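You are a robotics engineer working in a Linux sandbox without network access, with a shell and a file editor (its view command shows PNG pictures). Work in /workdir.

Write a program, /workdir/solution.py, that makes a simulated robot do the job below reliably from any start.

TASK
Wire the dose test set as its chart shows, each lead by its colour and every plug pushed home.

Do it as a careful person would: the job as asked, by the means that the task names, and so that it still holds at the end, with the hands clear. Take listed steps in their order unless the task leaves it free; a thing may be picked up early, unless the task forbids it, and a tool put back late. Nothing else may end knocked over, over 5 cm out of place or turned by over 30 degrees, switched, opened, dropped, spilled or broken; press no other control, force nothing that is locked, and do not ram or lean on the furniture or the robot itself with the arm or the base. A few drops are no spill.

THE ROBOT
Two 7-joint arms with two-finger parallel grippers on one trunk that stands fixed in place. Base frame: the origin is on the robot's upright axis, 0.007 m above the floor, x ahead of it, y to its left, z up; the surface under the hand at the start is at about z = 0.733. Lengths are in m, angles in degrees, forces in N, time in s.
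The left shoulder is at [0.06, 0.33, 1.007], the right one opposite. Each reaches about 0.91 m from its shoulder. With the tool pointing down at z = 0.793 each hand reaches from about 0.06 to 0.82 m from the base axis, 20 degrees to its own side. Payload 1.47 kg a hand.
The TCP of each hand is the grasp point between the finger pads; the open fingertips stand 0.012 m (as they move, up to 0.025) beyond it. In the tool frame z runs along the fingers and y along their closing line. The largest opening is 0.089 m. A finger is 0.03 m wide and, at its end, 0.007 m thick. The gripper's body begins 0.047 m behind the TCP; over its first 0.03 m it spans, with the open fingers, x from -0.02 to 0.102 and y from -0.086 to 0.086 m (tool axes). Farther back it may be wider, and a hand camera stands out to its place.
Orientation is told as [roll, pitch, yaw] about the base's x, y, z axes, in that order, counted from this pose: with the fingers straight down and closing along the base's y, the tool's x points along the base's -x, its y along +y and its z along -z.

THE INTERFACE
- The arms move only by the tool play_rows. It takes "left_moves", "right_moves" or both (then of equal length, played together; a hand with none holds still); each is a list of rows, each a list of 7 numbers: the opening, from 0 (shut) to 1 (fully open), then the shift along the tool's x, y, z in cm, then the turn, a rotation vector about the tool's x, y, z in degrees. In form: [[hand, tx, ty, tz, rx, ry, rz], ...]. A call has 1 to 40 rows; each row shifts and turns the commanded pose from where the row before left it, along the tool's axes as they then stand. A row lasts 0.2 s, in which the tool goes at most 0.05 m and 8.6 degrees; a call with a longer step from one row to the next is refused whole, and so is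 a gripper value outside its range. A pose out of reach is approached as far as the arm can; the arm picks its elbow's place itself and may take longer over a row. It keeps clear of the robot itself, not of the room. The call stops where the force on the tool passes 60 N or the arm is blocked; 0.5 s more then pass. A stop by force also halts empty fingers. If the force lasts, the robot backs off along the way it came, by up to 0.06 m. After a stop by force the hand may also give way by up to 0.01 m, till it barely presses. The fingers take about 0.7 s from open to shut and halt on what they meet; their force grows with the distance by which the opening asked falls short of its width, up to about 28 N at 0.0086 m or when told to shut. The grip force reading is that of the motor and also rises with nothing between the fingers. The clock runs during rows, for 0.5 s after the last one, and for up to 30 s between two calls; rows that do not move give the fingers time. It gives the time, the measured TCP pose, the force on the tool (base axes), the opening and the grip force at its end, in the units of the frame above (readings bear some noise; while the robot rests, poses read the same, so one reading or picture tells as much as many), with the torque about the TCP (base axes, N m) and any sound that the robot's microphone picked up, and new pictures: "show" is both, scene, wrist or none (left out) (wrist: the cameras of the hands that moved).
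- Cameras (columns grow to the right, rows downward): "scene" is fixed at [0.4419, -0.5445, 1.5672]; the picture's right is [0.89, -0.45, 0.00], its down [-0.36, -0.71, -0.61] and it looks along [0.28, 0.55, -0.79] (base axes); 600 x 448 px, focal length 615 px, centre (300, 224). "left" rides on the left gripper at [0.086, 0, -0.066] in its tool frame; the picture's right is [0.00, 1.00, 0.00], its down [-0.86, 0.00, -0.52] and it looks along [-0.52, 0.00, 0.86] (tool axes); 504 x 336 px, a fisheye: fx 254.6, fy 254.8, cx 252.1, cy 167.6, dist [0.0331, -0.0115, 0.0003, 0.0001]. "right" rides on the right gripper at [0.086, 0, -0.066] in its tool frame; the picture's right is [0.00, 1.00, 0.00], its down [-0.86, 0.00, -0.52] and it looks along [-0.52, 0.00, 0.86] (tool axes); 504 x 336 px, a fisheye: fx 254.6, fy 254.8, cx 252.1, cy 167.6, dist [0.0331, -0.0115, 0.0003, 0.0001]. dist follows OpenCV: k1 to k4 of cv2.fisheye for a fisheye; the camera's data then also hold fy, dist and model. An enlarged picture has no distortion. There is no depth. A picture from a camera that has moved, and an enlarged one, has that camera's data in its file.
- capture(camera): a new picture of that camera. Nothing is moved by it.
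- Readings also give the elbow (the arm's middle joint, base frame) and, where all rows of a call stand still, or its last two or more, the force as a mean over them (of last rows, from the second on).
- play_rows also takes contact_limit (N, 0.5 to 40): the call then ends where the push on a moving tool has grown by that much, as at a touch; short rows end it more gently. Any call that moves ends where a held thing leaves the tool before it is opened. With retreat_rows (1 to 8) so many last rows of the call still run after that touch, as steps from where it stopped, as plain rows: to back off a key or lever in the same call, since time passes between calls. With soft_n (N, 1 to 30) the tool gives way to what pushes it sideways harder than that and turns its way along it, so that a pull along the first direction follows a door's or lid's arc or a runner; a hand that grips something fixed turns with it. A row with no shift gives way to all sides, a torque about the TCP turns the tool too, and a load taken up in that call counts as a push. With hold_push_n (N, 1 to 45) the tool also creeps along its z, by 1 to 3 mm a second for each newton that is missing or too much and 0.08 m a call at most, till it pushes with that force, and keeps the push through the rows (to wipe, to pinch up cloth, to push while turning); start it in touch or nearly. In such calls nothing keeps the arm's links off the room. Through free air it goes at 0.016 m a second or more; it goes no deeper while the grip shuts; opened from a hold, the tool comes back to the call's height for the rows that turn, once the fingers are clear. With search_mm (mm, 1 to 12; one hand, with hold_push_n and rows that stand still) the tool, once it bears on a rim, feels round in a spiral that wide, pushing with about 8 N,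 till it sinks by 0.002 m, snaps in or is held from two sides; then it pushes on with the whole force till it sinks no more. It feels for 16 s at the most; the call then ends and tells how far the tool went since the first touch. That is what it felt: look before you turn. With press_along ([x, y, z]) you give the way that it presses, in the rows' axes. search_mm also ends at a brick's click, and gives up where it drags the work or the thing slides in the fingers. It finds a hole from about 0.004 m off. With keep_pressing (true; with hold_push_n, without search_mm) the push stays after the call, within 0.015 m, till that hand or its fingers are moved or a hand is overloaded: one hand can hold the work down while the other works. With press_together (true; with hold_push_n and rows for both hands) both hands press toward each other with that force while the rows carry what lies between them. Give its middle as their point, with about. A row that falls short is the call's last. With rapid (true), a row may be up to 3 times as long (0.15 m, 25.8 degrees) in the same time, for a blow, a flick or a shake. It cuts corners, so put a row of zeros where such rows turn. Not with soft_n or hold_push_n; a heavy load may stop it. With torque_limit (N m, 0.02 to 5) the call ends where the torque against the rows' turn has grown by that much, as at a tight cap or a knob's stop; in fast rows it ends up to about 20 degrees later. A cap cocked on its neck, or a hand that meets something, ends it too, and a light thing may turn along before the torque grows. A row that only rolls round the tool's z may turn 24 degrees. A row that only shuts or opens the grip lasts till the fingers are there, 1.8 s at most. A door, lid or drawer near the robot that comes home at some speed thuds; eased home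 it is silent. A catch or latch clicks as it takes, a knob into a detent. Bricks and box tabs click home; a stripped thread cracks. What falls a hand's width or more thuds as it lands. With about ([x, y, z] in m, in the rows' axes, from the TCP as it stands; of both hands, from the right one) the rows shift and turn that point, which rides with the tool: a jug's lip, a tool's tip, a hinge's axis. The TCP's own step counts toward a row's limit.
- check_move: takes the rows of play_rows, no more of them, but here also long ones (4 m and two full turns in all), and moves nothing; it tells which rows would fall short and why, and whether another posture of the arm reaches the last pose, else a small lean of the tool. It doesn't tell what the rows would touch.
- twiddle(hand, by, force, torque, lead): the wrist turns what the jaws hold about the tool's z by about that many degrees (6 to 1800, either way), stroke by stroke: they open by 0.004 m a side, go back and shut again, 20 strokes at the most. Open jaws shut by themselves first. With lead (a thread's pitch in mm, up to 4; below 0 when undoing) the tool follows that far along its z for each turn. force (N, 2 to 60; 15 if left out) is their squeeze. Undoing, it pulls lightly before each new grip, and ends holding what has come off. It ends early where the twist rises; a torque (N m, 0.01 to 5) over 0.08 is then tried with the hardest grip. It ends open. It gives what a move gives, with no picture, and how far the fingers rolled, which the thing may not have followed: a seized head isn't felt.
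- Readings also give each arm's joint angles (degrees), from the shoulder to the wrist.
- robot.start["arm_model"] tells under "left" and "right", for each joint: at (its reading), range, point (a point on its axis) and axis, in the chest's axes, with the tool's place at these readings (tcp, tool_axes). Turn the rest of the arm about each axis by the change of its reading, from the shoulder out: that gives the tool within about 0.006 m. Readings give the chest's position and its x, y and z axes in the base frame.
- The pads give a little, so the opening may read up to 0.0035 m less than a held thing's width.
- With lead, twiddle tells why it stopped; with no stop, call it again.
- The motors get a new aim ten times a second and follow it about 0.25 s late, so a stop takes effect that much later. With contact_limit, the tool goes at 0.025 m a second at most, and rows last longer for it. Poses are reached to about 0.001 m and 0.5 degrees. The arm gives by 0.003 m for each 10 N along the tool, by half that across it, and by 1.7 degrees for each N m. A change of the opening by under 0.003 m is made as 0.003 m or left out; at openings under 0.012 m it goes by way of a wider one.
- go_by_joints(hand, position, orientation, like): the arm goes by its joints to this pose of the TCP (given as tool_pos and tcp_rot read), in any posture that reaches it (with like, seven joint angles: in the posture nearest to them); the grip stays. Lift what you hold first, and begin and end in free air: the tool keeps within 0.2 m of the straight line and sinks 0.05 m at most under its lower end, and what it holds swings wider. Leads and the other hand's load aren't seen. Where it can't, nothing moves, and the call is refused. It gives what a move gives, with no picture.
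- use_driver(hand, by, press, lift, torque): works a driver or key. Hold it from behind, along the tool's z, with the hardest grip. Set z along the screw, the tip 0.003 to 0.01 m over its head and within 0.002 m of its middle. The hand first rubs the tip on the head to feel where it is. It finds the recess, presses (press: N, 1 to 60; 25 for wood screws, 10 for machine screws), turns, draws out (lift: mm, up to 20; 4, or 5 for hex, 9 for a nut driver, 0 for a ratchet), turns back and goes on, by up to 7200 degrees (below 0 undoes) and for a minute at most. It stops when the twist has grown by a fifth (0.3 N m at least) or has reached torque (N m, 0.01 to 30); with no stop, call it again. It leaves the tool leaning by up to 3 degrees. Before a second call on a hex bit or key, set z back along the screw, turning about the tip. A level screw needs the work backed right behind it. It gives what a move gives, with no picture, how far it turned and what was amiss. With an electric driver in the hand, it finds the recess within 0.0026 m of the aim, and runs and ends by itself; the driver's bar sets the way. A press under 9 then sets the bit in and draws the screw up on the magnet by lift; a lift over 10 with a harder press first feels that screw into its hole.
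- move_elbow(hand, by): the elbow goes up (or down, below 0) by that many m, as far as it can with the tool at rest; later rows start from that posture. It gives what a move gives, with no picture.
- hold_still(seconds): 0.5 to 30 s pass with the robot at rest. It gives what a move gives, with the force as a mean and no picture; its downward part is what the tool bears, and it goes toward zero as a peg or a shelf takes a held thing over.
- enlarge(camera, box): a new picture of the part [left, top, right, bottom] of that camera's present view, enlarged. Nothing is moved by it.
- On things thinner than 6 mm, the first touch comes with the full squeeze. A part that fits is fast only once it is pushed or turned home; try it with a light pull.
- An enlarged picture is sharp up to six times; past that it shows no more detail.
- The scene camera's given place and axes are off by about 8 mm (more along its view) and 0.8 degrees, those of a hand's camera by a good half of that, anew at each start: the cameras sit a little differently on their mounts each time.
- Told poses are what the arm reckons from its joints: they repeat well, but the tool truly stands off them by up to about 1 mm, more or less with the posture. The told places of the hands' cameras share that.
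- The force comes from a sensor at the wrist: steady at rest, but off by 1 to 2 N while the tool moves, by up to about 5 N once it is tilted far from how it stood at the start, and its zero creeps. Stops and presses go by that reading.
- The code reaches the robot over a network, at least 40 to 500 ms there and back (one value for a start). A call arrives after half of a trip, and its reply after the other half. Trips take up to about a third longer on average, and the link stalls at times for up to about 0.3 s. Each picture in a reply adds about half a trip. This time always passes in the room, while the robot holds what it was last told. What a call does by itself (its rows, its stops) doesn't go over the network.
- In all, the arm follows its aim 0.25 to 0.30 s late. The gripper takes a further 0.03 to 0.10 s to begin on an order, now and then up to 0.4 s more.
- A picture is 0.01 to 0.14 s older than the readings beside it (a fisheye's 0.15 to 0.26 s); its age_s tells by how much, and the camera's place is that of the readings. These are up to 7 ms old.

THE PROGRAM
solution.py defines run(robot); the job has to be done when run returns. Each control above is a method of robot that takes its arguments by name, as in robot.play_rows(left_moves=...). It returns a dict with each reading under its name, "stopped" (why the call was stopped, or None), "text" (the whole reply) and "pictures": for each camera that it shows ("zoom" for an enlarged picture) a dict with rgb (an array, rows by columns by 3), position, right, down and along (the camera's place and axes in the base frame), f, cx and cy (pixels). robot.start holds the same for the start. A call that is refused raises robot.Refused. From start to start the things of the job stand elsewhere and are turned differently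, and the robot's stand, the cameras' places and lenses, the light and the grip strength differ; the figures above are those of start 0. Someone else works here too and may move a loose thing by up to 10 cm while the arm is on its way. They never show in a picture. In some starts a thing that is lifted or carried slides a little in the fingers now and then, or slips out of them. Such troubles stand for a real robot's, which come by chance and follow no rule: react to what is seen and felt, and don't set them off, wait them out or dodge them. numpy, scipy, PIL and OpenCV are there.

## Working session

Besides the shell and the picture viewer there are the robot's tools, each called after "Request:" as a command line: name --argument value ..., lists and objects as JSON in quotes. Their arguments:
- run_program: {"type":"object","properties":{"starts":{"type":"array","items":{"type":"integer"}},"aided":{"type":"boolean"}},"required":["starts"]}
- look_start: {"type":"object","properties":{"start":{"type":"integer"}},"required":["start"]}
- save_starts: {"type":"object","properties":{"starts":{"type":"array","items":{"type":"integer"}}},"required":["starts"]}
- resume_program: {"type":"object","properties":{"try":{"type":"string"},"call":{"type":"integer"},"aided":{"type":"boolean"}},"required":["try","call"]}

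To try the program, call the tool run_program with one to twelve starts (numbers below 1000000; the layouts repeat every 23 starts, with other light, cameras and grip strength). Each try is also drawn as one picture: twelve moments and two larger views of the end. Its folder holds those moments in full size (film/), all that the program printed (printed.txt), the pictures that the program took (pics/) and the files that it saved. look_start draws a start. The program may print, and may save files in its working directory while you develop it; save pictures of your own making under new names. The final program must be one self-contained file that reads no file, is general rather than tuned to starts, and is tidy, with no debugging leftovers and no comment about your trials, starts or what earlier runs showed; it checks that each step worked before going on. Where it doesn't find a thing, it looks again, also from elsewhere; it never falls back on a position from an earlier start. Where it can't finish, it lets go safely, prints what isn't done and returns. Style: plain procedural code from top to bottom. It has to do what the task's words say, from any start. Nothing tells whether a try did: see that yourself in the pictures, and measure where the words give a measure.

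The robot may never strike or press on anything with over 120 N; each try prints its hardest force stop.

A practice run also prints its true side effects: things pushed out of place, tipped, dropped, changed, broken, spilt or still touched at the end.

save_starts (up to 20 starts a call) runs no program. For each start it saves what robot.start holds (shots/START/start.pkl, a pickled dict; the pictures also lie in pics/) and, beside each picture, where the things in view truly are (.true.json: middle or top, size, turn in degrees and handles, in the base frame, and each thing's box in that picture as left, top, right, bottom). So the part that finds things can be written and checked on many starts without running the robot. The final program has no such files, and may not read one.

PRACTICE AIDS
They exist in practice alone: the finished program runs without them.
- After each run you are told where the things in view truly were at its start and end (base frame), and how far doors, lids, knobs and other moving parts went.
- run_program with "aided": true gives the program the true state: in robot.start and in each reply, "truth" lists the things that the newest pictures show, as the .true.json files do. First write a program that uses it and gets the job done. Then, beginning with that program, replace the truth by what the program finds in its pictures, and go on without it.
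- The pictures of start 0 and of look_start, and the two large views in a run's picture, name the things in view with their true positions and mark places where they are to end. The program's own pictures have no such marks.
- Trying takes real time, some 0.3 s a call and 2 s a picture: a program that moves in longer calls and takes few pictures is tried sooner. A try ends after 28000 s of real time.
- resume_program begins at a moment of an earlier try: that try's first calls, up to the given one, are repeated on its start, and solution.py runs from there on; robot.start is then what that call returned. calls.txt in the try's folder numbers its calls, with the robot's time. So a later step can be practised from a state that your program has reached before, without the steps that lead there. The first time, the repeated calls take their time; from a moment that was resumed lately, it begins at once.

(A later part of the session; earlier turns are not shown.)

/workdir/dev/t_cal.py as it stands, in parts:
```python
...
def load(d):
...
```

```bash
cd /workdir && cat src/60_plug.py src/90_main.py dev/debug_tail.py
```

```text
# ---------------------------------------------------------------- holding the set

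def touch_mat(job, hand, spot, tilts):
    """Set the shut fingers down on the mat, tilted away from the other hand; False if they don't get down."""
    side = HANDS[hand]
    tools = [tool_pose(spot, 40 * side, 0, -tilt * side) @ pose(np.negative(SHUT_TIP)) for tilt in tilts]
    tool = min(tools, key=lambda tool: max(stretch(hand, job["set"] @ tool), 0.88))
    set_opening(job, hand, 0, wait=False)
    above = shifted(tool, [0, 0.015 * side, 0.075])
    if move(job, hand, shifted(above, [0, 0.035 * side, 0.06]), above):
        feel(job, hand, shifted(tool, [0, 0, -0.004]))
    job["foot"] = apply(tool_in_set(job, hand), SHUT_TIP)
    dbg("brace", spot[:2] * 1000, angles(tool @ TOOL_DOWN)[2], job["foot"][2] * 1000)
    if job["foot"][2] > 0.009:
        lift_off_mat(job, hand)
    return job["foot"] is not None


def lift_off_mat(job, hand):
    bear_force(job, hand, np.zeros(3))
    job["aim"][hand], job["foot"] = hand_pose(job, hand), None
    move(job, hand, aim_in_set(job, hand, [0, 0, 0.012]))
    feel(job, hand, aim_in_set(job, hand, [0, 0.03 * HANDS[hand], 0.05]))
    rise_clear(job, hand)


def give(job, hand, force):
    """How far an arm yields to a force on its fingertips (set axes): mostly it swings about its shoulder."""
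    arm = apply(tool_in_set(job, hand), SHUT_TIP) - apply(inverse(job["set"]), shoulder(hand))
    return 0.00015 * force + 0.0018 * np.cross(arm, np.cross(force, arm))


def bear_force(job, hand, force):
    """Strain an arm whose fingers rest on the mat, so that about this force acts on them (set axes)."""
    tool = tool_in_set(job, hand)
    goal = shifted(tool, give(job, hand, hand_force(job, hand) - force))
    play(job, **{hand + "_moves": rows_between(tool, goal, 0, 0.008) + still_rows(job, hand, 1)})


def push_along(job, hand, way, force, rows, **options):
    """Play rows while pushing with a force along a way (set axes)."""
    way = (job["set"][:3, :3] @ way @ hand_pose(job, hand)[:3, :3]).tolist()
    play(job, **{hand + "_moves": rows}, hold_push_n=float(force), press_along=way, **options)


def follow_foot(job, hand):
    """Shift the set frame by as much as the fingers that hold it have gone along with it."""
    if job["foot"] is not None:
        job["set"] = job["set"] @ pose((apply(tool_in_set(job, hand), SHUT_TIP) - job["foot"]) * [1, 1, 0])


def hold_set_down(job, hand, name):
    """Press the free hand's fingers on the mat, near the line of a socket, and pull them back a
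    little, so that a push at that socket doesn't shift the set."""
    side, along = HANDS[hand], SOCKETS[name][1]
    view = look(job, hand, lattice([-0.29, -0.11], [along + 0.03 * side, along + 0.22 * side], [0]))
    update_map(job, view, [-0.2, along + 0.125 * side], 0.09)
    spots = [free_spot(job, [-0.21, along, 0], 0.008, (-0.214, -0.17), along + side * np.array(span))
             for span in ((0.06, 0.13), (0.13, 0.19))]
    if any(touch_mat(job, hand, spot, (20, 29, 38)) for spot in spots):
        force = HOLD * min(MOST_GIVE / np.linalg.norm(give(job, hand, HOLD)), 1)
        for share in (0.6, 1, 1):
            bear_force(job, hand, share * force)
            dbg("held", hand_force(job, hand))
        push_along(job, hand, [0, 0, -1], force[2], still_rows(job, hand, 2), keep_pressing=True)
        dbg("held", hand_force(job, hand), (apply(tool_in_set(job, hand), SHUT_TIP) - job["foot"])[:2] * 1000)
        follow_foot(job, hand)


def release_set(job, hand):
    if job["foot"] is not None:
        lift_off_mat(job, hand)


def touch_free_place(job, hand, along, tilts):
    spot = free_spot(job, [-0.2, along, 0], 0.01, (-0.214, -0.08), (along - 0.1, along + 0.1))
    return travel(job, hand, tool_pose(spot + [0, 0, CLEAR_HEIGHT])) and touch_mat(job, hand, spot, tilts)


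def feel_mat_height(job):
    """Touch the bare mat with either hand, and bring the calibration into line with its height."""
    heights = []
    for hand, side in HANDS.items():
        if touch_free_place(job, hand, 0.13 * side, (0,)):
            push_along(job, hand, [0, 0, -1], 4, still_rows(job, hand, 3))
            heights.append(apply(hand_pose(job, hand), SHUT_TIP)[2])
            lift_off_mat(job, hand)
    dbg("felt", (np.array(heights) - job["set"][2, 3]) * 1000)
    if heights:
        job["felt"] = [min(np.mean(heights), min(heights) + 0.0007)]
        fit_set_and_cameras(job)


def slide_set_back(job):
    """Draw the set back to its place, with fingers pressed on its mat."""
    hand, way = nearer_hand(job["set"][1, 3]), set_drift(job)
    dbg("plug", "back", way * 1000)
    if touch_free_place(job, hand, 0, (0, 20)):
        bear_force(job, hand, [0, 0, 20] - 7 * way / np.linalg.norm(way))
        tool = tool_in_set(job, hand)
        push_along(job, hand, [0, 0, -1], 20, rows_between(tool, shifted(tool, way), 0, 0.002)[:40])
        dbg("SLID_BACK", hand_force(job, hand), (apply(tool_in_set(job, hand), SHUT_TIP) - job["foot"])[:2] * 1000)
        follow_foot(job, hand)
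        lift_off_mat(job, hand)


def set_drift(job):
    """The way from where the set stands to where it belongs (set axes)."""
    return (inverse(job["set"]) @ job["place"])[:3, 3] * [1, 1, 0]


# ---------------------------------------------------------------- plugging in

def look_from_side(job, hand, name):
    """Look over the mat with the free hand, beside the one that works at a socket."""
    return look_over(job, {hand: SOCKETS[name][1] + 0.18 * HANDS[hand]})


def press(job, hand, force, **options):
    """Push toward the boxes with a force; gives how far the plug's face should then be from them."""
    push_along(job, hand, [1, 0, 0], force, still_rows(job, hand, 6), **options)
    job["aim"][hand] = hand_pose(job, hand)
    follow_foot(job, OTHER[hand])
    say(job, hand, "search" if "search_mm" in options else "push %d" % force)  # dbg
    return (job["seat"] - tool_in_set(job, hand) @ job["held"])[0, 3]


def push_home(job, hand, name):
    """Push ever harder till the plug snaps in, and once more, or till the fingers slide on.
    False if the pin seems only to bear on the socket's rim."""
    pin = PIN[SOCKETS[name][0]] * job["scale"]
    for force in PUSHES[:3] if job["foot"] is None else PUSHES:
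        gap = press(job, hand, force, soft_n=2)
        if job["snapped"] and gap > -0.003:
            press(job, hand, force + 1, soft_n=2)
        if job["snapped"] or gap < -0.008 or (force > 20 and gap > pin - 0.002):
            break
    press(job, hand, 1, soft_n=2)
    return job["snapped"] or gap < pin - 0.0035


def socket_in_space(job, view, name):
    """Where a socket is. One that shows too high or low is mostly farther or nearer: its height is known."""
    found = find_socket(job, view, name, 0.007)
    if found is None:
        return None
    sight = found - (inverse(job["set"]) @ view["camera"])[:3, 3]
    return found + 0.75 * sight * (socket_point(job, name) - found)[2] / sight[2]


def line_up(job, hand, name):
    """See how the held plug sits and bring its pin right before the socket; False if that can't be done."""
    colour, seat = SOCKETS[name][0], seat_pose(job, name)
    pin = PIN[colour] * job["scale"]
    waiting, tip = shifted(seat, [-pin - 0.013, 0, -0.01]), [HALF_LENGTH + pin, 0, 0]
    for attempt in range(3):
        feel(job, hand, waiting @ inverse(job["held"]))
        if not holds(job, hand, colour):
            return False
        if attempt == 0 and job["foot"] is None:
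            hold_set_down(job, OTHER[hand], name)
            feel(job, hand, waiting @ inverse(job["held"]))
        view = look(job, hand, [apply(waiting, [-0.03, 0, -0.008]), socket_point(job, name, LABEL_HEIGHT)])
        tool = inverse(job["set"]) @ view["told"] @ inverse(job["mount"][hand])
        plug, rating = fit_held_plug(job, view, colour, tool @ job["held"])
        socket = socket_in_space(job, view, name)
        dbg("inhand", rating, (plug - tool @ job["held"])[:3, 3] * 1000, angles(plug)[1], None if socket is None else (socket - socket_point(job, name))[:2] * 1000, view=view, held=job["held"], name=name, job=job)
        if rating > EDGE_RATING:
            job["held"] = inverse(tool) @ plug
        at_socket = seat @ inverse(job["held"])
        fingers = apply(at_socket, hand_points(hand_opening(job, hand)))
        if hits_set(dict(job, entered=()), fingers - [0.002, 0, 0]) or at_socket[0, 2] > np.sin(np.radians(37)):
            dbg("SLID")
            return False
        if socket is not None:
            job["seat"] = shifted(seat, socket - socket_point(job, name))
            before = shifted(job["seat"], [-pin - 0.004, 0, 0])
            arrived = feel(job, hand, before @ inverse(job["held"]), step=0.005)
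            settle(job, hand, apply(job["held"], tip), apply(before, tip))
            return arrived
        waiting = shifted(waiting, [-0.008, 0, 0])
    return False


def plug_in(job, hand, name):
    """Put the held plug into its socket and push it home; False if the pin doesn't go in."""
    pin, entered = PIN[SOCKETS[name][0]] * job["scale"], False
    feel(job, hand, shifted(seat_pose(job, name), [-pin - 0.016, 0, 0.03]) @ inverse(job["held"]))
    for attempt in range(3):
        if not line_up(job, hand, name):
            break
        say(job, hand, "aligned")  # dbg
        move(job, hand, aim_in_set(job, hand, [pin + 0.002, 0, 0]), step=0.002, contact_limit=5)
        if attempt > 0 and press(job, hand, 8, soft_n=2) > pin - 0.003:
            press(job, hand, 8, search_mm=3)
        # A plug that doesn't come away with a light pull is in its socket, too.
        entered = push_home(job, hand, name) or not feel(job, hand, aim_in_set(job, hand, [-0.012, 0, 0]))
        if entered:
            break
    release_set(job, OTHER[hand])
    return entered


def push_from_behind(job, hand, name):
    """Push on the back of a plug that is only part of the way in, with the fingers round its sleeve."""
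    job["seat"] = seat_pose(job, name)
    plug, back = shifted(job["seat"], [-job["entered"][name], 0, 0]), [-HALF_LENGTH * job["scale"], 0, 0]
    edge = pose([FINGER_HALF, 0, 0.012 - FINGER_REACH])
    grip = min((tool_pose(back, 0, lean) @ edge for lean in (0, 8, 16, 24)),
               key=lambda grip: max(stretch(hand, job["set"] @ shifted(plug @ grip, [0.025, 0, 0])), 0.96))
    job["held"] = inverse(grip)
    if lower_fingers(job, {"hand": hand, "tool": shifted(plug @ grip, [-0.006, 0, 0]), "opening": 0.02}):
        set_opening(job, hand, 0.008)
        if look_from_side(job, OTHER[hand], name):
            hold_set_down(job, OTHER[hand], name)
            push_home(job, hand, name)
            release_set(job, OTHER[hand])
        feel(job, hand, aim_in_set(job, hand, [-0.003, 0, 0]))
        set_opening(job, hand, 0.02)
    let_go(job, hand)


# ---------------------------------------------------------------- the job

def check_sockets(job, names):
    """Look whether plugs are in these sockets, and note how far each stands off its panel."""
    for name in list(names):
        job["entered"][name] = plug_gap(job, nearer_hand(SOCKETS[name][1]), name)
        if job["entered"][name] is None:
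            del job["entered"][name]
            job["snaps"].discard(name)


def is_home(job, name):
    return job["entered"].get(name, np.inf) < (0.0025 if name in job["snaps"] else 0.0003)


def loose_plugs(job):
    """The plugs that lie about, by the socket that each is to go into."""
    plugs = {}
    for colour in COLOURS:
        names = [name for name in SOCKETS if SOCKETS[name][0] == colour and name not in job["entered"]]
        found = sorted(find_plugs(job, colour, len(names)) if names else [], key=lambda plug: -plug[1, 3])
        if len(found) < len(names) and found and found[0][1, 3] < 0:
            names.reverse()
        plugs.update(zip(names, found))
    return plugs


def plugs_covered(job, name):
    """How many other loose plugs the cord would hang over, once this socket is filled."""
    ends = [SOCKETS[end][1] for end in [*job["entered"], name] if SOCKETS[end][0] == SOCKETS[name][0]]
    return sum(min(ends) - 0.04 < plug[1, 3] < max(ends) + 0.04 and plug[0, 3] > np.ptp(ends) / 2 - 0.275
               for other, plug in job["loose"].items() if other != name)


def next_socket(job):
    """The socket to work on: in order, unless its plug is hemmed in or its cord would cover other plugs."""
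    def rank(name):
        if name in job["entered"]:
            return 0
        if name not in job["loose"]:
            return 100 + job["tries"][name]
        cost = min(plan_plug(job, name, job["loose"][name])["cost"], 1 if SOCKETS[name][0] == "blue" else 4)
        return cost + 0.5 * ORDER.index(name) + 1.5 * plugs_covered(job, name) + 0.4 * job["tries"][name]

    names = [name for name in ORDER if not is_home(job, name)
             and (job["pushes"][name] < 2 if name in job["entered"] else job["tries"][name] < 11)]
    return min(names, key=rank, default=None)


def fetch_stray(job, colour):
    """Draw a lead whose plug doesn't show toward the middle of the mat, by its outermost part."""
    layer = job["map"][:np.searchsorted(MAP_AXES[0], -0.06), :, COLOURS.index(colour)]
    cord = [map_point(*place) for place in np.argwhere(cv2.blur(layer, (3, 3)) > 0.8)]
    dbg("plug", "stray", colour)
    if cord:
        end = pose(max(cord, key=lambda point: np.hypot(2 * (point[0] + 0.1), point[1])))
        look_closely(job, nearer_hand(end[1, 3]), end)
        draw_clear(job, colour, end, by_cord=True)


def wire_one(job, name):
    """Take a plug and put it into its socket; where that can't be done yet, lay it out better."""
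    colour, rough = SOCKETS[name][0], job["loose"][name]
    look_closely(job, plan_plug(job, name, rough).get("hand", nearer_hand(rough[1, 3])), rough)
    fits = {other: fit_lying_plug(job, SOCKETS[other][0], plug[:3, 3]) for other, plug in job["loose"].items()}
    job["loose"] = {other: plug for other, (plug, _) in fits.items()}
    plug, rating = fits[name]
    plan = plan_plug(job, name, plug)
    dbg("plug", name, rating, plug[:2, 3] * 1000, angles(plug)[0], plan["cost"], plan.get("hand"), plan.get("info"), plug=plug, name=name, job=job)
    if rating < PLUG_RATING:
        job["mistaken"][colour].append(rough)
        return
    if plan["cost"] == np.inf or job["tries"][name] in (3, 6, 9):
        draw_clear(job, colour, plug, by_cord=job["tries"][name] in (4, 6, 8))
        return
    hand = plan["hand"]
    spot = pose(free_spot(job, [-0.12, 0.6 * SOCKETS[name][1], 0], 0.014, (-0.19, -0.09)))
    take(job, plan, plug)
    if colour == "white" and spans(job, hand, HALF_HEIGHT[colour]):
        turn_flat(job, hand)
    if not (holds(job, hand, colour) and plan["serves"]):
        lay_down(job, hand, spot)
    elif not carry(job, hand, seat_pose(job, name)):
        lay_down(job, hand, plug)
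    elif look_from_side(job, OTHER[hand], name) and plug_in(job, hand, name):
        job["entered"][name] = np.inf
    else:
        move_hands(job, {OTHER[hand]: [rest_pose(job, OTHER[hand])]})
        lay_down(job, hand, spot)
    let_go(job, hand)


def survey(job):
    """Look over the whole mat with both hands; False if the set is lost."""
    places = {hand: 0.15 * side for hand, side in HANDS.items()}
    arrived = hover(job, places, SURVEY_BACK)
    for hand in HANDS:
        if not arrived or abs(job["now"][hand + "_joint angles"][2]) > 125:
            move_hands(job, {OTHER[hand]: [rest_pose(job, OTHER[hand])]})
            mend_posture(job, hand)
    return look_over(job, places)


def wire_set(job):
    """Look, then work on one socket, until all plugs are home or nothing more can be tried."""
    slides = 0
    while survey(job):
        check_sockets(job, job["entered"])
        job["loose"] = loose_plugs(job)
        check_sockets(job, SOCKETS.keys() - job["entered"].keys() - job["loose"].keys())
        if np.linalg.norm(set_drift(job)) > 0.018 and slides < 4:
            slides += 1
            slide_set_back(job)
            continue
        name = next_socket(job)
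        if name is None or sum(job["tries"].values()) > 30:
            return
        job["snapped"] = False
        job["pushes" if name in job["entered"] else "tries"][name] += 1
        if name in job["entered"]:
            dbg("plug", "finish", name)
            push_from_behind(job, nearer_hand(SOCKETS[name][1]), name)
        elif name in job["loose"]:
            wire_one(job, name)
        else:
            fetch_stray(job, SOCKETS[name][0])
        if job["snapped"] and name in job["entered"]:
            job["snaps"].add(name)
        dbg("seated", job["snapped"], name in job["entered"])


def give_up(job):
    """Let go of the set, put down what is held and take the hands away."""
    for hand in sorted(HANDS, key=lambda hand: hand_opening(job, hand)):
        release_set(job, hand)
        if grips_something(job, hand):
            feel(job, hand, aim_in_set(job, hand, [0, 0, 0.003 - apply(tool_in_set(job, hand), SHUT_TIP)[2]]))
        let_go(job, hand)


def run(robot):
    job = {"robot": robot, "now": robot.start, "at_rest": True, "set": pose([0, 0, ROUGH_MAT_Z]), "scale": 1.0,
           "foot": None, "snapped": False,
           "entered": {}, "snaps": set(), "loose": {}, "mistaken": {colour: [] for colour in COLOURS},
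           "tries": dict.fromkeys(SOCKETS, 0), "pushes": dict.fromkeys(SOCKETS, 0),
           "map": np.zeros((len(MAP_AXES[0]), len(MAP_AXES[1]), len(COLOURS)), np.float32)}
    job["aim"] = {hand: hand_pose(job, hand) for hand in HANDS}
    job["posture"] = {hand: robot.start[hand + "_joint angles"] for hand in HANDS}
    job["grip"] = {hand: 1.0 for hand in HANDS}
    job["lens"] = {hand: as_view(robot.start["pictures"][hand]) for hand in HANDS}
    job["mount"] = {hand: inverse(job["aim"][hand]) @ job["lens"][hand]["told"] for hand in HANDS}
    job["skew"] = {hand: np.eye(4) for hand in HANDS}
    try:
        if any(locate_set(job) and calibrate(job) and survey(job) for _ in range(3)):
            feel_mat_height(job)
            wire_set(job)
        else:
            print("The dose test set was not found.")
    except robot.Refused as refusal:
        print("The robot refused a call:", refusal)
        with suppress(robot.Refused):
            give_up(job)
    missing = [name for name in SOCKETS if not is_home(job, name)]
    print("Not done, no plug is home in: " + ", ".join(missing) if missing else "All eight plugs are home.")


# ---- development wrapper
import pickle as _pickle, time as _time, traceback as _tb
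_run = run
class _Spy:
    def __init__(self, robot):
        self._r = robot; self.start = robot.start; self.Refused = robot.Refused; self.log = [("start", {}, _slim(robot.start))]
    def __getattr__(self, name):
        def call(**kw):
            r = getattr(self._r, name)(**kw)
            self.log.append((name, kw, _slim(r)))
            return r
        return call
def _slim(r):
    return {k: v for k, v in r.items() if k != "pictures"}
def run(robot):
    global SPY
    SPY = spy = _Spy(robot); t = _time.time(); c = _time.process_time()
    np.set_printoptions(precision=1, suppress=True, linewidth=200)
    try:
        _run(spy)
    except Exception:
        TXT.append(_tb.format_exc()); raise
    finally:
        _pickle.dump((spy.log, DBG), open("log.pkl", "wb"))
        open("debug.txt", "w").write("\n".join(TXT) + "\nreal %.0f cpu %.0f\n" % (_time.time() - t, _time.process_time() - c))
DBG, TXT = [], []
def dbg_info(*a):
    return " ".join("%.3g" % x for x in a)
def dbg(*a, **data):
    n = len(SPY.log) - 1
    TXT.append("[%d] " % n + " ".join(str(round(float(x), 3)) if isinstance(x, (float, np.floating)) else str(x) for x in a))
    if data:
        DBG.append((n, a[0], _pickle.loads(_pickle.dumps({k: ({q: w for q, w in v.items() if q not in ("robot", "lens", "now", "map", "sockets", "tips")} if k == "job" else v) for k, v in data.items()}))))
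def say(job, hand, what):
    P = tool_in_set(job, hand) @ job["held"]
    dbg(what, (P - job["seat"])[:3, 3] * 1000, angles(P), hand_force(job, hand), job["now"].get("heard"), (job["now"]["stopped"] or "")[28:70], held=job["held"])
```

```bash
cd /workdir && cat dev/why.py dev/calls.py dev/summ.py dev/show.py dev/obj.py dev/mkres.py; cat > dev/stops.py <<'E'
import pickle, sys
for r in sys.argv[1:]:
    log, _ = pickle.load(open(r + "/log.pkl", "rb"))
    for i, (n, kw, rep) in enumerate(log):
        s = rep.get("stopped")
        if s and "contact_limit" not in kw or (s and "60" in s):
            print(r, i, n, {k: (len(v) if isinstance(v, list) and k.endswith("moves") else v) for k, v in kw.items()}, s[:200])
E
python3 dev/stops.py runs/019_start61 runs/019_start68
```

```text
import pickle,sys,numpy as np,re
for a in sys.argv[1:]:
    d,rng=a.split(':'); lo,hi=(rng.split('-')*2)[:2]
    log,D=pickle.load(open('runs/'+d+'/log.pkl','rb'))
    print('--',a)
    for i in range(int(lo),int(hi)+1):
        n,k,r=log[i]
        if n in('enlarge','capture'): continue
        t=r['text']; t=' '.join(l for l in t.split('\n') if not re.match(r'(time|left_|right_|chest)',l))
        print(i,n[:5],[x for x in k if 'moves' in x],k.get('hold_push_n',''),*[(h[0],np.round(r[h+'_tool_pos'],3).tolist(),r[h+'_tcp_rot']) for h in('left','right') if h+'_tool_pos' in r],t[:330])
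import pickle,sys,numpy as np
np.set_printoptions(precision=1,suppress=True,linewidth=200)
log,D=pickle.load(open(sys.argv[1]+'/log.pkl','rb'))
for i in range(int(sys.argv[2]),min(int(sys.argv[3])+1,len(log))):
    n,k,r=log[i]
    hs=[h for h in('left','right') if h+'_moves' in k]
    s=[t for t in r.get('truth',[]) if t['name']=='dose test set']
    print(i,n,r.get('time'),{a:(len(b) if 'moves' in a else b) for a,b in k.items() if a not in('press_along','box')},*[(r[h+'_tool_pos'],r[h+'_tcp_rot'],r[h+'_contact_force'],r[h+'_opening']) for h in hs],(r.get('stopped') or '')[:75],r.get('heard') or '',s and (s[0]['centre'],s[0]['yaw']))
import sys,re,glob
full='-v' in sys.argv
for d in sorted([a for a in sys.argv[1:] if a[0]!='-'],key=lambda a:(a[:8],int(re.findall(r'\d+',a)[1]))):
    gaps={}; out=[]; line=''; bad=False
    def flush():
        global line,bad
        if line: out.append('\n'+line if bad or full else ' '+short)
        line=''; bad=False
    for l in open(d+'/debug.txt'):
        l=l.rstrip(); m=re.match(r'\[(\d+)\] (\S+) ?(.*)',l)
        if not m:
            flush(); out.append((' ' if l.startswith('real') else '\n')+l); continue
        n,k,r=m.groups(); r=re.sub(r'\s+',' ',r).replace('[ ','[').replace(' ]',']').replace('electrometer ','').replace(' OUT','').replace('ion chamber','ion').replace('printer DATA','prn').replace('kV sensor','sens').replace('battery','bat')
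        r=re.sub(r'(\d\.\d\d)\d+',r'\1',r); w=r.split()
        if k in('blue','red','yellow','white','survey','side','close','plans','SHORT'): continue
        if k=='track':
            v=[abs(float(x)) for x in re.search(r'\[(.*)\]',r).group(1).split()]
            if max(v)>3.6: line+=' |TRACK '+r; bad=True
        elif k=='calibrated': flush(); line=short='cal(%s)'%' '.join(w[:4])
        elif k=='plug': flush(); line=f'[{n}] '+r; short=w[0]; bad=True; odd=False
        elif k=='down': line+=' |dn '+r[:-4]
        elif k=='closed': line+=' |cl '+r
        elif k=='felt': line=short=short+' felt'+r
        elif k=='brace':
            line+=' |br '+r
            if float(w[-1])>6: odd=True
        elif k=='held': line=re.sub(r' F\[[^]]*\]$','',line)+' F'+r
        elif k=='carried':
            if not r.startswith('True'): line+=' |CARRY '+r[:80]; odd=True
        elif k=='inhand':
            line+=' |ih '+r
            if 'None' in r or float(w[0])<0.75: odd=True
        elif k in('aligned','contact','search','push'):
            b=re.findall(r'\[(.*?)\]',r); p=b[0].split(); a=b[1].split()
            line+=' |'+(k[0] if k!='push' else w[0])+':'+p[0]+('*' if 'snap' in r else '')+('(%s)'%','.join(p[1:]) if k in('search','aligned') or w[0]=='1' else '')
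            if 'snap' in r: short+='*'+(w[0] if k=='push' else k[0])
            if k=='search' or line.count('|a:')>1: odd=True
        elif k=='gap':
            gaps[w[0]]='%.1f'%float(w[2])
            if float(w[2])>2.0 or float(w[-1])<0.7 or w[1]=='False': line+=' |GAP '+r; bad=True
        elif k=='seated': line+=' => '+r; bad=odd or 'False' in r or 'TRACK' in line
        else: line+=' |'+k.upper()+' '+r; odd=bad=True
    flush()
    print('==',d[5:],''.join(out),'gaps',*gaps.values())
import pickle,sys,cv2
sys.path.insert(0,'dev')
from mont import mont
# show.py cols scale run:tag[:lo-hi] ...
ims=[]
for a in sys.argv[3:]:
    p=a.split(':'); log,D=pickle.load(open('runs/'+p[0]+'/log.pkl','rb'))
    lo,hi=map(int,p[2].split('-')) if len(p)>2 else (0,10**6)
    for n,t,x in D:
        if t in p[1].split(',') and lo<=n<=hi:
            for v in x.get('views',[x.get('view')]):
                im=v['rgb'][::-1,::-1,::-1].copy(); cv2.putText(im,p[0].split('t')[-1]+' %d'%n,(5,30),0,1.1,(255,0,255),2); ims.append(im)
mont(ims,'view/show.png',int(sys.argv[1]),float(sys.argv[2]))
import pickle,sys,numpy as np
log,D=pickle.load(open(sys.argv[1]+'/log.pkl','rb'))
name=sys.argv[2]; near=np.array([float(x) for x in sys.argv[3].split(',')]); last=None
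for i in range(int(sys.argv[4]),min(int(sys.argv[5])+1,len(log))):
    n,k,r=log[i]
    s=[t for t in r.get('truth',[]) if t['name']==name and np.linalg.norm(np.array(t['centre'][:2])-near)<0.12]
    if s:
        cur={a:b for a,b in s[0].items() if a not in('name','box','boxes','handles')}
        if cur!=last:
            hs=[h for h in('left','right') if h+'_moves' in k]
            print(i,*cur.values(),*[(h[0],r[h+'_tool_pos'],r[h+'_opening']) for h in hs])
        last=cur
# mkres.py run call [extra-code-file]: solution.py that resumes wire_set with the job stored at that survey
import pickle,sys,base64,zlib,subprocess,numpy as np
subprocess.run(['sh','dev/mk.sh'])
log,D=pickle.load(open('runs/'+sys.argv[1]+'/log.pkl','rb'))
job=[x['job'] for n,t,x in D if n==int(sys.argv[2]) and 'job' in x][0]
job['posture']=job.get('posture') or {h:log[0][2][h+'_joint angles'] for h in('left','right')}
blob=base64.b85encode(zlib.compress(pickle.dumps(job))).decode()
extra=open(sys.argv[3]).read() if len(sys.argv)>3 else '    wire_set(job)\n'
open('solution.py','a').write('''
def _run(robot):
    import base64, zlib
    job = {"foot": None, "snapped": False}
    job.update(_pickle.loads(zlib.decompress(base64.b85decode(%r))))
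    job.update(robot=robot, now=robot.hold_still(seconds=0.5), at_rest=True, map=np.zeros((len(MAP_AXES[0]), len(MAP_AXES[1]), len(COLOURS)), np.float32))
    job.setdefault("place", job["set"])
    job["lens"] = {hand: as_view(robot.capture(camera=hand)["pictures"][hand]) for hand in HANDS}
'''%blob+extra+'''    print("not done:", [name for name in SOCKETS if not is_home(job, name)])
''')
print(job.keys())
runs/019_start61 262 play_rows {'right_moves': 3} stopped in row 3 (right hand): the force on the tool passed its limit at 65 N (the readings are from after the stop); the commanded pose is now the measured one
runs/019_start61 263 play_rows {'right_moves': 4} stopped in row 3 (right hand): the force on the tool passed its limit at 92 N (the readings are from after the stop); the commanded pose is now the measured one
runs/019_start61 264 play_rows {'right_moves': 4} stopped in row 3 (right hand): the force on the tool passed its limit at 95 N (the readings are from after the stop); the commanded pose is now the measured one
runs/019_start61 265 play_rows {'right_moves': 2, 'hold_push_n': 36.0, 'press_along': [-0.0017453283658983153, -0.3632506772098558, 0.9316898085390196], 'keep_pressing': True} stopped in row 2 (right hand): the force on the tool passed its limit at 82 N (the readings are from after the stop); the commanded pose is now the measured one
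runs/019_start68 425 play_rows {'right_moves': 3} stopped in row 3 (right hand): the force on the tool passed its limit at 63 N (the readings are from after the stop); the commanded pose is now the measured one
runs/019_start68 426 play_rows {'right_moves': 4} stopped in row 4 (right hand): the force on the tool passed its limit at 98 N (the readings are from after the stop); the commanded pose is now the measured one
```

```bash
cd /workdir && python3 dev/calls.py runs/019_start61 256 280 | cut -c1-300; echo; python3 dev/calls.py runs/019_start68 419 440 | cut -c1-300; grep -n -E "^\[(25[6-9]|26[0-9])\]" runs/019_start61/debug.txt; grep -n -E "^\[(42[0-9])\]" runs/019_start68/debug.txt
```

```text
256 play_rows 564.3 {'left_moves': 3, 'contact_limit': 6} ([0.5492, -0.0615, 0.8036], [-0.1, -8.0, 2.5], [-0.2, -0.1, -0.4], 0.0137)   ([0.526, -0.118, 0.792], -88.0)
257 hold_still 565.7 {'seconds': 0.5}   ([0.526, -0.118, 0.792], -88.0)
258 enlarge None {'camera': 'right'}   ([0.526, -0.118, 0.792], -88.0)
259 play_rows 568.8 {'right_moves': 9} ([0.3861, -0.1551, 0.8491], [19.9, 0.1, -37.2], [-0.4, 0.1, -0.1], 0.0)   ([0.526, -0.118, 0.792], -88.0)
260 play_rows 573.0 {'right_moves': 4, 'contact_limit': 6} ([0.386, -0.1404, 0.7758], [19.9, 0.1, -37.1], [-1.1, -0.7, 1.5], 0.0) stopped in row 4 (right hand): the force on the tool changed by as much as   ([0.526, -0.118, 0.792], -88.0)
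261 play_rows 574.2 {'right_moves': 2, 'contact_limit': 6} ([0.3858, -0.1406, 0.7758], [19.9, 0.1, -37.1], [-1.5, -1.0, 1.7], 0.0) stopped in row 2 (right hand): the force on the tool changed by as much as   ([0.526, -0.118, 0.792], -88.0)
262 play_rows 575.6 {'right_moves': 3} ([0.3853, -0.1412, 0.7758], [20.4, -0.1, -37.0], [-6.9, -4.3, 11.3], 0.0005) stopped in row 3 (right hand): the force on the tool passed its limit at 65  ([0.526, -0.118, 0.792], -88.0)
263 play_rows 577.0 {'right_moves': 4} ([0.3848, -0.1421, 0.7751], [20.8, -0.1, -36.8], [-4.8, -3.2, 12.8], 0.0017) stopped in row 3 (right hand): the force on the tool passed its limit at 92  ([0.526, -0.118, 0.792], -88.0)
264 play_rows 578.4 {'right_moves': 4} ([0.3846, -0.1426, 0.7746], [21.3, 0.1, -36.4], [-4.9, -3.6, 10.5], 0.0036) stopped in row 3 (right hand): the force on the tool passed its limit at 95  ([0.526, -0.118, 0.792], -88.0)
265 play_rows 579.6 {'right_moves': 2, 'hold_push_n': 36.0, 'keep_pressing': True} ([0.386, -0.1408, 0.776], [21.7, -0.2, -36.5], [-2.5, 0.0, 4.5], 0.0) stopped in row 2 (right hand): the force on the tool passed its limit at 82  ([0.526, -0.118, 0.792], -88.0)
266 play_rows 580.9 {'left_moves': 2, 'contact_limit': 6} ([0.5495, -0.0608, 0.8038], [-0.1, -8.0, 2.6], [-0.2, 0.1, -0.2], 0.0137)   ([0.526, -0.118, 0.792], -88.0)
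267 hold_still 582.2 {'seconds': 0.5}   ([0.526, -0.118, 0.792], -88.0)
268 enlarge None {'camera': 'left'}   ([0.526, -0.118, 0.792], -88.0)
269 play_rows 585.0 {'left_moves': 4, 'contact_limit': 6} ([0.5611, -0.0612, 0.8129], [0.2, -8.3, 2.6], [-0.4, 0.3, -0.2], 0.0137)   ([0.526, -0.118, 0.792], -88.0)
270 play_rows 586.6 {'left_moves': 7, 'contact_limit': 5} ([0.5647, -0.0611, 0.8138], [0.3, -8.5, 2.7], [0.4, 1.0, 1.1], 0.0137) stopped in row 3 (left hand): the force on the tool changed by as much as w  ([0.526, -0.118, 0.792], -88.0)
271 play_rows 588.7 {'left_moves': 6, 'hold_push_n': 8.0, 'soft_n': 2} ([0.5689, -0.0606, 0.8141], [0.3, -7.9, 2.5], [-6.0, 1.9, 1.7], 0.0137)   ([0.526, -0.118, 0.792], -88.0)
272 play_rows 590.7 {'left_moves': 6, 'hold_push_n': 13.0, 'soft_n': 2} ([0.5738, -0.0605, 0.8143], [0.4, -7.6, 2.1], [-12.3, 2.1, 1.8], 0.0137)  snap ([0.526, -0.118, 0.792], -88.0)
273 play_rows 592.7 {'left_moves': 6, 'hold_push_n': 14.0, 'soft_n': 2} ([0.5739, -0.0604, 0.8144], [0.4, -7.3, 2.0], [-14.8, 1.6, 1.2], 0.0137)   ([0.526, -0.118, 0.792], -88.0)
274 play_rows 594.8 {'left_moves': 6, 'hold_push_n': 1.0, 'soft_n': 2} ([0.5737, -0.0602, 0.8141], [-0.4, -8.0, 2.5], [-2.6, -1.3, -1.0], 0.0137)   ([0.526, -0.118, 0.792], -88.0)
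275 play_rows 596.0 {'right_moves': 2} ([0.3858, -0.1408, 0.776], [21.8, -0.2, -36.7], [-1.2, -0.2, 1.2], 0.0)   ([0.526, -0.118, 0.792], -88.0)
276 play_rows 597.2 {'right_moves': 2} ([0.3852, -0.1408, 0.7884], [21.7, -0.2, -36.7], [-0.6, 0.1, -0.2], 0.0)   ([0.526, -0.118, 0.792], -88.0)
277 play_rows 600.6 {'right_moves': 3, 'contact_limit': 6} ([0.3872, -0.1703, 0.8383], [21.7, -0.3, -36.7], [-0.6, 0.2, -0.2], 0.0)   ([0.526, -0.118, 0.792], -88.0)
278 play_rows 606.6 {'right_moves': 5, 'contact_limit': 6} ([0.3871, -0.1704, 0.9613], [21.7, -0.3, -36.8], [-0.7, 0.1, 0.1], 0.0)   ([0.526, -0.118, 0.792], -88.0)
279 play_rows 608.2 {'left_moves': 3} ([0.5769, -0.0582, 0.8152], [0.0, -8.3, 2.4], [-0.3, -0.1, -0.5], 0.0228)   ([0.526, -0.118, 0.792], -88.0)
280 play_rows 610.3 {'left_moves': 2, 'contact_limit': 6} ([0.573, -0.0588, 0.8399], [0.0, -8.3, 2.4], [-0.1, 0.0, -0.5], 0.0228)   ([0.526, -0.118, 0.792], -88.0)

419 play_rows 953.4 {'left_moves': 2, 'contact_limit': 6} ([0.5642, -0.1267, 0.7953], [-0.2, -14.1, -3.5], [0.5, -0.5, 0.3], 0.0137)   ([0.544, -0.142, 0.784], -94.0)
420 hold_still 954.8 {'seconds': 0.5}   ([0.544, -0.142, 0.784], -94.0)
421 enlarge None {'camera': 'right'}   ([0.544, -0.142, 0.784], -94.0)
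422 play_rows 958.4 {'right_moves': 9} ([0.3858, -0.2015, 0.8406], [20.2, 0.1, -43.6], [-0.3, 0.4, 1.5], 0.0)   ([0.544, -0.142, 0.784], -94.0)
423 play_rows 962.7 {'right_moves': 4, 'contact_limit': 6} ([0.3872, -0.1873, 0.7677], [20.2, 0.0, -43.6], [-1.2, 1.4, 4.5], 0.0) stopped in row 4 (right hand): the force on the tool passed its limit at 85  ([0.544, -0.142, 0.784], -94.0)
424 play_rows 964.0 {'right_moves': 2, 'contact_limit': 6} ([0.3874, -0.1875, 0.7679], [20.1, 0.0, -43.7], [-2.1, -0.8, 5.0], 0.0) stopped in row 2 (right hand): the force on the tool changed by as much as   ([0.544, -0.142, 0.784], -94.0)
425 play_rows 965.6 {'right_moves': 3} ([0.3862, -0.1889, 0.7667], [20.3, 0.0, -43.6], [-5.1, -1.3, 11.3], 0.0027) stopped in row 3 (right hand): the force on the tool passed its limit at 63  ([0.544, -0.142, 0.784], -94.0)
426 play_rows 967.2 {'right_moves': 4} ([0.386, -0.1889, 0.7651], [21.0, 0.0, -43.5], [-7.5, -3.3, 25.0], 0.0062) stopped in row 4 (right hand): the force on the tool passed its limit at 98  ([0.544, -0.142, 0.784], -94.0)
427 play_rows 968.8 {'right_moves': 3} ([0.3863, -0.1883, 0.7658], [21.8, -0.2, -43.4], [-6.3, -8.0, 44.6], 0.0035)   ([0.544, -0.142, 0.784], -94.0)
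428 play_rows 970.2 {'right_moves': 2, 'hold_push_n': 36.0, 'keep_pressing': True} ([0.3861, -0.1882, 0.766], [21.8, -0.5, -43.8], [6.7, -0.7, 12.5], 0.0031)   ([0.544, -0.142, 0.784], -94.0)
429 play_rows 972.2 {'left_moves': 2, 'contact_limit': 6} ([0.5641, -0.127, 0.7958], [-0.2, -14.1, -3.5], [0.3, -0.6, 0.1], 0.0137)   ([0.544, -0.142, 0.784], -94.0)
430 hold_still 973.6 {'seconds': 0.5}   ([0.544, -0.142, 0.784], -94.0)
431 enlarge None {'camera': 'left'}   ([0.544, -0.142, 0.784], -94.0)
432 play_rows 977.0 {'left_moves': 5, 'contact_limit': 6} ([0.5765, -0.1258, 0.8059], [-0.2, -14.1, -3.4], [0.2, -0.8, 0.2], 0.0137)   ([0.544, -0.142, 0.784], -94.0)
433 play_rows 979.4 {'left_moves': 9, 'contact_limit': 5} ([0.5851, -0.1259, 0.8059], [-0.2, -14.1, -3.5], [1.5, -1.3, -0.5], 0.0137) stopped in row 7 (left hand): the force on the tool changed by as much as w  ([0.544, -0.142, 0.784], -94.0)
434 play_rows 981.6 {'left_moves': 6, 'hold_push_n': 8.0, 'soft_n': 2} ([0.5883, -0.1263, 0.806], [0.1, -13.7, -3.2], [-6.7, 1.2, 1.6], 0.0137)   ([0.544, -0.142, 0.784], -94.0)
435 play_rows 983.8 {'left_moves': 6, 'hold_push_n': 13.0, 'soft_n': 2} ([0.5899, -0.1264, 0.806], [0.1, -13.4, -3.4], [-11.8, 1.9, 1.7], 0.0137)   ([0.544, -0.142, 0.784], -94.0)
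436 play_rows 986.0 {'left_moves': 6, 'hold_push_n': 18.0, 'soft_n': 2} ([0.5943, -0.1266, 0.8065], [0.3, -13.1, -3.6], [-16.5, 3.5, 2.5], 0.0137)  snap ([0.544, -0.142, 0.784], -94.0)
437 play_rows 988.1 {'left_moves': 6, 'hold_push_n': 19.0, 'soft_n': 2} ([0.5944, -0.1264, 0.8066], [0.2, -13.0, -3.7], [-18.6, 1.9, 1.3], 0.0137)   ([0.544, -0.142, 0.784], -94.0)
438 play_rows 990.3 {'left_moves': 6, 'hold_push_n': 1.0, 'soft_n': 2} ([0.5943, -0.1259, 0.8063], [-0.2, -13.5, -4.1], [-3.4, -2.0, -1.1], 0.0137)   ([0.544, -0.142, 0.784], -94.0)
439 play_rows 991.7 {'right_moves': 2} ([0.3865, -0.1889, 0.767], [22.0, 0.0, -43.7], [-0.6, 0.2, 2.3], 0.0)   ([0.544, -0.142, 0.784], -94.0)
440 play_rows 993.2 {'right_moves': 2} ([0.3864, -0.1887, 0.7795], [22.0, 0.0, -43.7], [-0.8, 0.8, 1.4], 0.0)   ([0.544, -0.142, 0.784], -94.0)
131:[261] brace [-207.7   -7.5] 20.0 1.585
132:[262] held [-7.1 -4.  11.3]
133:[263] held [-4.9 -3.  12.8]
134:[264] held [-5.1 -3.4 10.5]
135:[265] held [-2.5  0.1  4.5] [0.7 0.3]
136:[268] inhand 1.223 [-0.4 -0.3  1.3] 0.336 [ 2.7 -0.7]
137:[269] aligned [-12.9  -0.2   0.2] [-0.2  0.   0.2] [-0.4  0.3 -0.2] None 
234:[424] brace [-221.   -45.2] 20.0 1.957
235:[425] held [-5.  -1.6 11.3]
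236:[426] held [-7.3 -3.8 25. ]
237:[427] held [-5.8 -8.4 44.6]
238:[428] held [ 6.7 -0.3 12.5] [-0.6 -0.4]
```

```bash
cd /workdir && ls runs/019_start61 runs/019_start61/film; python3 dev/why.py 019_start68:423-424 019_start61:260-265 | cut -c1-600; python3 - <<'E'
import pickle
log,D=pickle.load(open('runs/019_start68/log.pkl','rb'))
print(log[423][2]['text'][:1800])
print([ (t['name'],t['centre'],t.get('size')) for t in log[0][2]['truth']][:6])
E
```

```text
runs/019_start61:
calls.txt
debug.txt
film
film.png
log.pkl
pics
printed.txt
solution.py

runs/019_start61/film:
00_0s.png
01_31s.png
02_70s.png
03_95s.png
04_152s.png
05_216s.png
06_302s.png
07_427s.png
08_593s.png
09_696s.png
10_814s.png
11_942s.png
-- 019_start68:423-424
423 play_ ['right_moves']  ('l', [0.564, -0.127, 0.796], [-0.2, -14.1, -3.5]) ('r', [0.387, -0.187, 0.768], [20.2, 0.0, -43.6]) right joints allow a turn about the tool's z of: [360.0, -120.0] stops so far: 1, the hardest at 85 N stopped in row 4 (right hand): the force on the tool passed its limit at 85 N (the readings are from after the stop); the commanded pose is now the measured one
424 play_ ['right_moves']  ('l', [0.564, -0.127, 0.796], [-0.2, -14.1, -3.5]) ('r', [0.387, -0.188, 0.768], [20.1, 0.0, -43.7]) right joints allow a turn about the tool's z of: [360.0, -120.0] stops so far: 1, the hardest at 85 N stopped in row 2 (right hand): the force on the tool changed by as much as was asked; the commanded pose now lies on the row's line, as far along as the tool got
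-- 019_start61:260-265
260 play_ ['right_moves']  ('l', [0.549, -0.062, 0.804], [-0.1, -8.0, 2.6]) ('r', [0.386, -0.14, 0.776], [19.9, 0.1, -37.1]) right joints allow a turn about the tool's z of: [350.0, -110.0] stopped in row 4 (right hand): the force on the tool changed by as much as was asked; the commanded pose now lies on the row's line, as far along as the tool got
261 play_ ['right_moves']  ('l', [0.549, -0.062, 0.804], [-0.1, -8.0, 2.6]) ('r', [0.386, -0.141, 0.776], [19.9, 0.1, -37.1]) right joints allow a turn about the tool's z of: [340.0, -110.0] stopped in row 2 (right hand): the force on the tool changed by as much as was asked; the commanded pose now lies on the row's line, as far along as the tool got
262 play_ ['right_moves']  ('l', [0.549, -0.062, 0.804], [-0.1, -8.0, 2.6]) ('r', [0.385, -0.141, 0.776], [20.4, -0.1, -37.0]) right joints allow a turn about the tool's z of: [350.0, -110.0] stops so far: 1, the hardest at 65 N stopped in row 3 (right hand): the force on the tool passed its limit at 65 N (the readings are from after the stop); the commanded pose is now the measured one
263 play_ ['right_moves']  ('l', [0.549, -0.062, 0.804], [-0.1, -8.0, 2.5]) ('r', [0.385, -0.142, 0.775], [20.8, -0.1, -36.8]) right joints allow a turn about the tool's z of: [350.0, -120.0] stops so far: 2, the hardest at 92 N stopped in row 3 (right hand): the force on the tool passed its limit at 92 N (the readings are from after the stop); the commanded pose is now the measured one
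264 play_ ['right_moves']  ('l', [0.549, -0.061, 0.803], [-0.1, -7.9, 2.6]) ('r', [0.385, -0.143, 0.775], [21.3, 0.1, -36.4]) right joints allow a turn about the tool's z of: [360.0, -120.0] stops so far: 3, the hardest at 95 N stopped in row 3 (right hand): the force on the tool passed its limit at 95 N (the readings are from after the stop); the commanded pose is now the measured one
265 play_ ['right_moves'] 36.0 ('l', [0.549, -0.061, 0.804], [-0.1, -8.0, 2.6]) ('r', [0.386, -0.141, 0.776], [21.7, -0.2, -36.5]) right joints allow a turn about the tool's z of: [360.0, -120.0] stops so far: 4, the hardest at 95 N stopped in row 2 (right hand): the force on the tool passed its limit at 82 N (the readings are from after the stop); the commanded pose is now the measured one
time: 962.7
left_tool_pos: [0.5642, -0.1268, 0.7956]
left_tcp_rot: [-0.2, -14.1, -3.5]
left_contact_force: [0.4, -0.2, 0.1]
left_moment: [0.06, 0.03, 0.03]
left_opening: 0.0137
left_gripper_force: 27.6
left_joint angles: [18.8, 52.0, 36.4, 81.0, -48.7, 51.5, -112.1]
left_elbow: [0.2931, 0.2181, 1.1542]
right_tool_pos: [0.3872, -0.1873, 0.7677]
right_tcp_rot: [20.2, 0.0, -43.6]
right_contact_force: [-1.2, 1.4, 4.5]
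right_moment: [-0.25, -0.04, -0.07]
right_opening: 0.0
right_gripper_force: 0.1
right_joint angles: [120.5, -10.7, -105.4, 166.2, -5.6, -6.2, -117.5]
right_elbow: [0.1381, -0.363, 1.292]
right joints allow a turn about the tool's z of: [360.0, -120.0]
chest position: [0.0001, 0.0002, 1.007]
chest axes: [[1.0, 0.0, 0.0], [0.0, 1.0, -0.0001], [0.0, 0.0001, 1.0]]
stops so far: 1, the hardest at 85 N
stopped in row 4 (right hand): the force on the tool passed its limit at 85 N (the readings are from after the stop); the commanded pose is now the measured one
[('blue test lead', [0.538, -0.15, 0.748], None), ('blue plug', [0.581, 0.068, 0.75], [0.014, 0.014, 0.069]), ('blue plug', [0.569, -0.353, 0.75], [0.014, 0.014, 0.069]), ('red test lead', [0.516, -0.134, 0.746], None), ('red plug', [0.507, 0.059, 0.75], [0.014, 0.014, 0.049]), ('red plug', [0.501, -0.331, 0.75], [0.014, 0.014, 0.049])]
```

```bash
cd /workdir && python3 - <<'E'
import pickle,glob,re,numpy as np
log,D=pickle.load(open('runs/019_start68/log.pkl','rb'))
am=log[0][2]['arm_model']['right']
print({k:(v if k!='joints' else [j['range'] for j in v]) for k,v in am.items()} if isinstance(am,dict) else am)
rows=[]
for d in sorted(glob.glob('runs/01[89]_*')):
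    log,D=pickle.load(open(d+'/log.pkl','rb'))
    for i,(n,k,r) in enumerate(log):
        if k.get('keep_pressing'):
            h='left' if 'left_moves' in k else 'right'
            st=sum('passed its limit' in (log[j][2].get('stopped') or '') for j in range(i-5,i+1))
            rows.append((r[h+'_joint angles'][3],d[5:],i,h,r[h+'_joint angles'],r[h+'_tool_pos'],r[h+'_contact_force'],st))
rows.sort(reverse=True)
for x in rows[:24]: print(*x[1:])
print(len(rows))
E
```

```text
{'at': [84.38, -38.48, -68.83, 116.41, -35.94, 81.64, -153.17], 'range': [[-175.0, 175.0], [-116.0, 118.0], [-175.0, 175.0], [-3.0, 181.0], [-175.0, 175.0], [-95.0, 178.0], [-175.0, 175.0]], 'point': [[0.06, -0.33, 0.0], [0.06, -0.33, 0.0], [0.0422, -0.5115, 0.2294], [0.0923, -0.5015, 0.2412], [0.4235, -0.3853, 0.2529], [0.4235, -0.3853, 0.2529], [0.4912, -0.3511, 0.1558]], 'axis': [[0.0, 0.0, 1.0], [-0.9952, 0.0979, 0.0], [-0.0609, -0.6193, 0.7828], [-0.288, 0.7618, 0.5803], [0.883, 0.4457, -0.1469], [-0.4507, 0.8927, -0.0004], [-0.0012, -0.0011, -1.0]], 'slides': [False, False, False, False, False, False, False], 'tcp': [0.491, -0.3513, 0.006], 'tool_axes': [[-1.0, 0.0008, 0.0012], [0.0008, 1.0, -0.0011], [-0.0012, -0.0011, -1.0]]}
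019_start68 428 right [124.1, -11.1, -109.5, 167.5, -6.2, -9.9, -117.6] [0.3861, -0.1882, 0.766] [6.7, -0.7, 12.5] 3
019_start61 265 right [131.5, -12.3, -116.3, 161.7, -34.1, -4.9, -96.0] [0.386, -0.1408, 0.776] [-2.5, 0.0, 4.5] 4
019_start61 165 right [104.8, -25.0, -103.0, 159.1, -87.8, 8.1, -58.6] [0.372, -0.1791, 0.7765] [10.1, -0.2, 34.6] 0
019_start63 265 right [-1.5, 7.6, 45.5, 153.6, 76.8, -3.1, -175.4] [0.381, -0.1141, 0.7763] [10.8, -3.0, 37.0] 0
018_start32 75 left [171.5, -12.3, -151.3, 153.3, -46.8, -5.8, -71.2] [0.4096, 0.1018, 0.7756] [6.3, 4.8, 39.9] 0
018_start10 195 left [16.8, 13.5, 19.4, 153.2, 16.8, -9.2, -112.4] [0.4221, 0.0869, 0.7674] [9.1, 6.6, 36.3] 0
018_start31 170 left [12.2, 14.5, 23.8, 153.1, 7.8, -8.6, -111.5] [0.4105, 0.0701, 0.7648] [9.1, 5.3, 36.9] 0
018_start35 172 left [12.2, 13.6, 24.0, 152.1, 12.5, -7.0, -114.4] [0.4197, 0.0729, 0.7715] [8.6, 3.8, 34.4] 0
018_start10 142 left [-12.0, 16.4, 54.8, 150.6, 77.5, -13.4, -172.0] [0.4018, 0.1251, 0.7678] [11.2, 4.2, 34.7] 0
019_start68 120 right [151.7, -17.2, -142.8, 150.4, -64.3, -3.4, -65.2] [0.431, -0.1515, 0.7672] [7.3, -2.7, 42.7] 0
019_start63 121 right [32.5, 8.9, 15.7, 149.4, 78.6, -1.4, -172.1] [0.382, -0.078, 0.7763] [10.9, -3.0, 35.1] 0
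018_start31 75 left [-1.1, 14.9, 44.3, 149.0, 77.0, -8.3, -175.7] [0.4015, 0.1086, 0.7649] [10.9, 3.8, 35.5] 0
018_start7 224 right [6.8, 11.8, 35.2, 148.9, 76.1, -5.1, -173.9] [0.4104, -0.1112, 0.7731] [11.3, -1.9, 32.7] 0
019_start62 74 left [-16.1, 15.4, 36.5, 147.4, 56.4, 0.4, -176.2] [0.4722, 0.2094, 0.7624] [10.2, 2.3, 36.0] 0
019_start63 508 right [31.0, 14.6, 7.6, 147.2, -34.5, -4.9, -67.3] [0.3782, 0.0022, 0.7765] [10.7, -3.7, 35.9] 0
019_start61 367 right [174.5, -15.2, -148.5, 147.1, -76.9, -2.1, -41.2] [0.3801, -0.0524, 0.7759] [12.2, 0.0, 32.6] 0
019_start63 559 right [29.5, 14.8, 8.2, 146.8, -40.2, -5.0, -63.0] [0.377, 0.002, 0.7766] [9.4, -3.8, 36.5] 0
018_start35 77 left [21.2, 11.9, 19.5, 146.7, 77.7, -1.7, -174.6] [0.4202, 0.1093, 0.7712] [9.6, 3.8, 37.0] 0
019_start52 137 left [-1.9, 14.6, 29.7, 146.0, 64.9, -0.6, -174.6] [0.4639, 0.1703, 0.766] [9.7, 2.0, 35.5] 0
018_start32 419 right [19.4, 17.3, 16.6, 144.6, -24.6, -3.4, -83.1] [0.4134, -0.009, 0.7755] [9.1, -3.3, 36.2] 0
019_start52 185 left [9.5, 16.0, 23.0, 143.9, 60.6, -1.5, -165.7] [0.4654, 0.1334, 0.7659] [10.1, 3.1, 36.2] 0
018_start7 125 right [59.6, 13.8, -18.0, 143.4, 78.8, 5.6, -171.7] [0.428, -0.0893, 0.7727] [10.3, -3.7, 34.2] 0
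018_start35 220 right [35.8, 18.3, 8.0, 143.2, 8.0, -4.5, -107.9] [0.4176, 0.0049, 0.7721] [10.4, -2.5, 36.0] 0
019_start68 480 right [74.1, 16.0, -26.6, 143.1, 86.2, 5.5, -170.8] [0.4047, -0.0658, 0.7672] [12.0, -2.8, 35.3] 0
167
```

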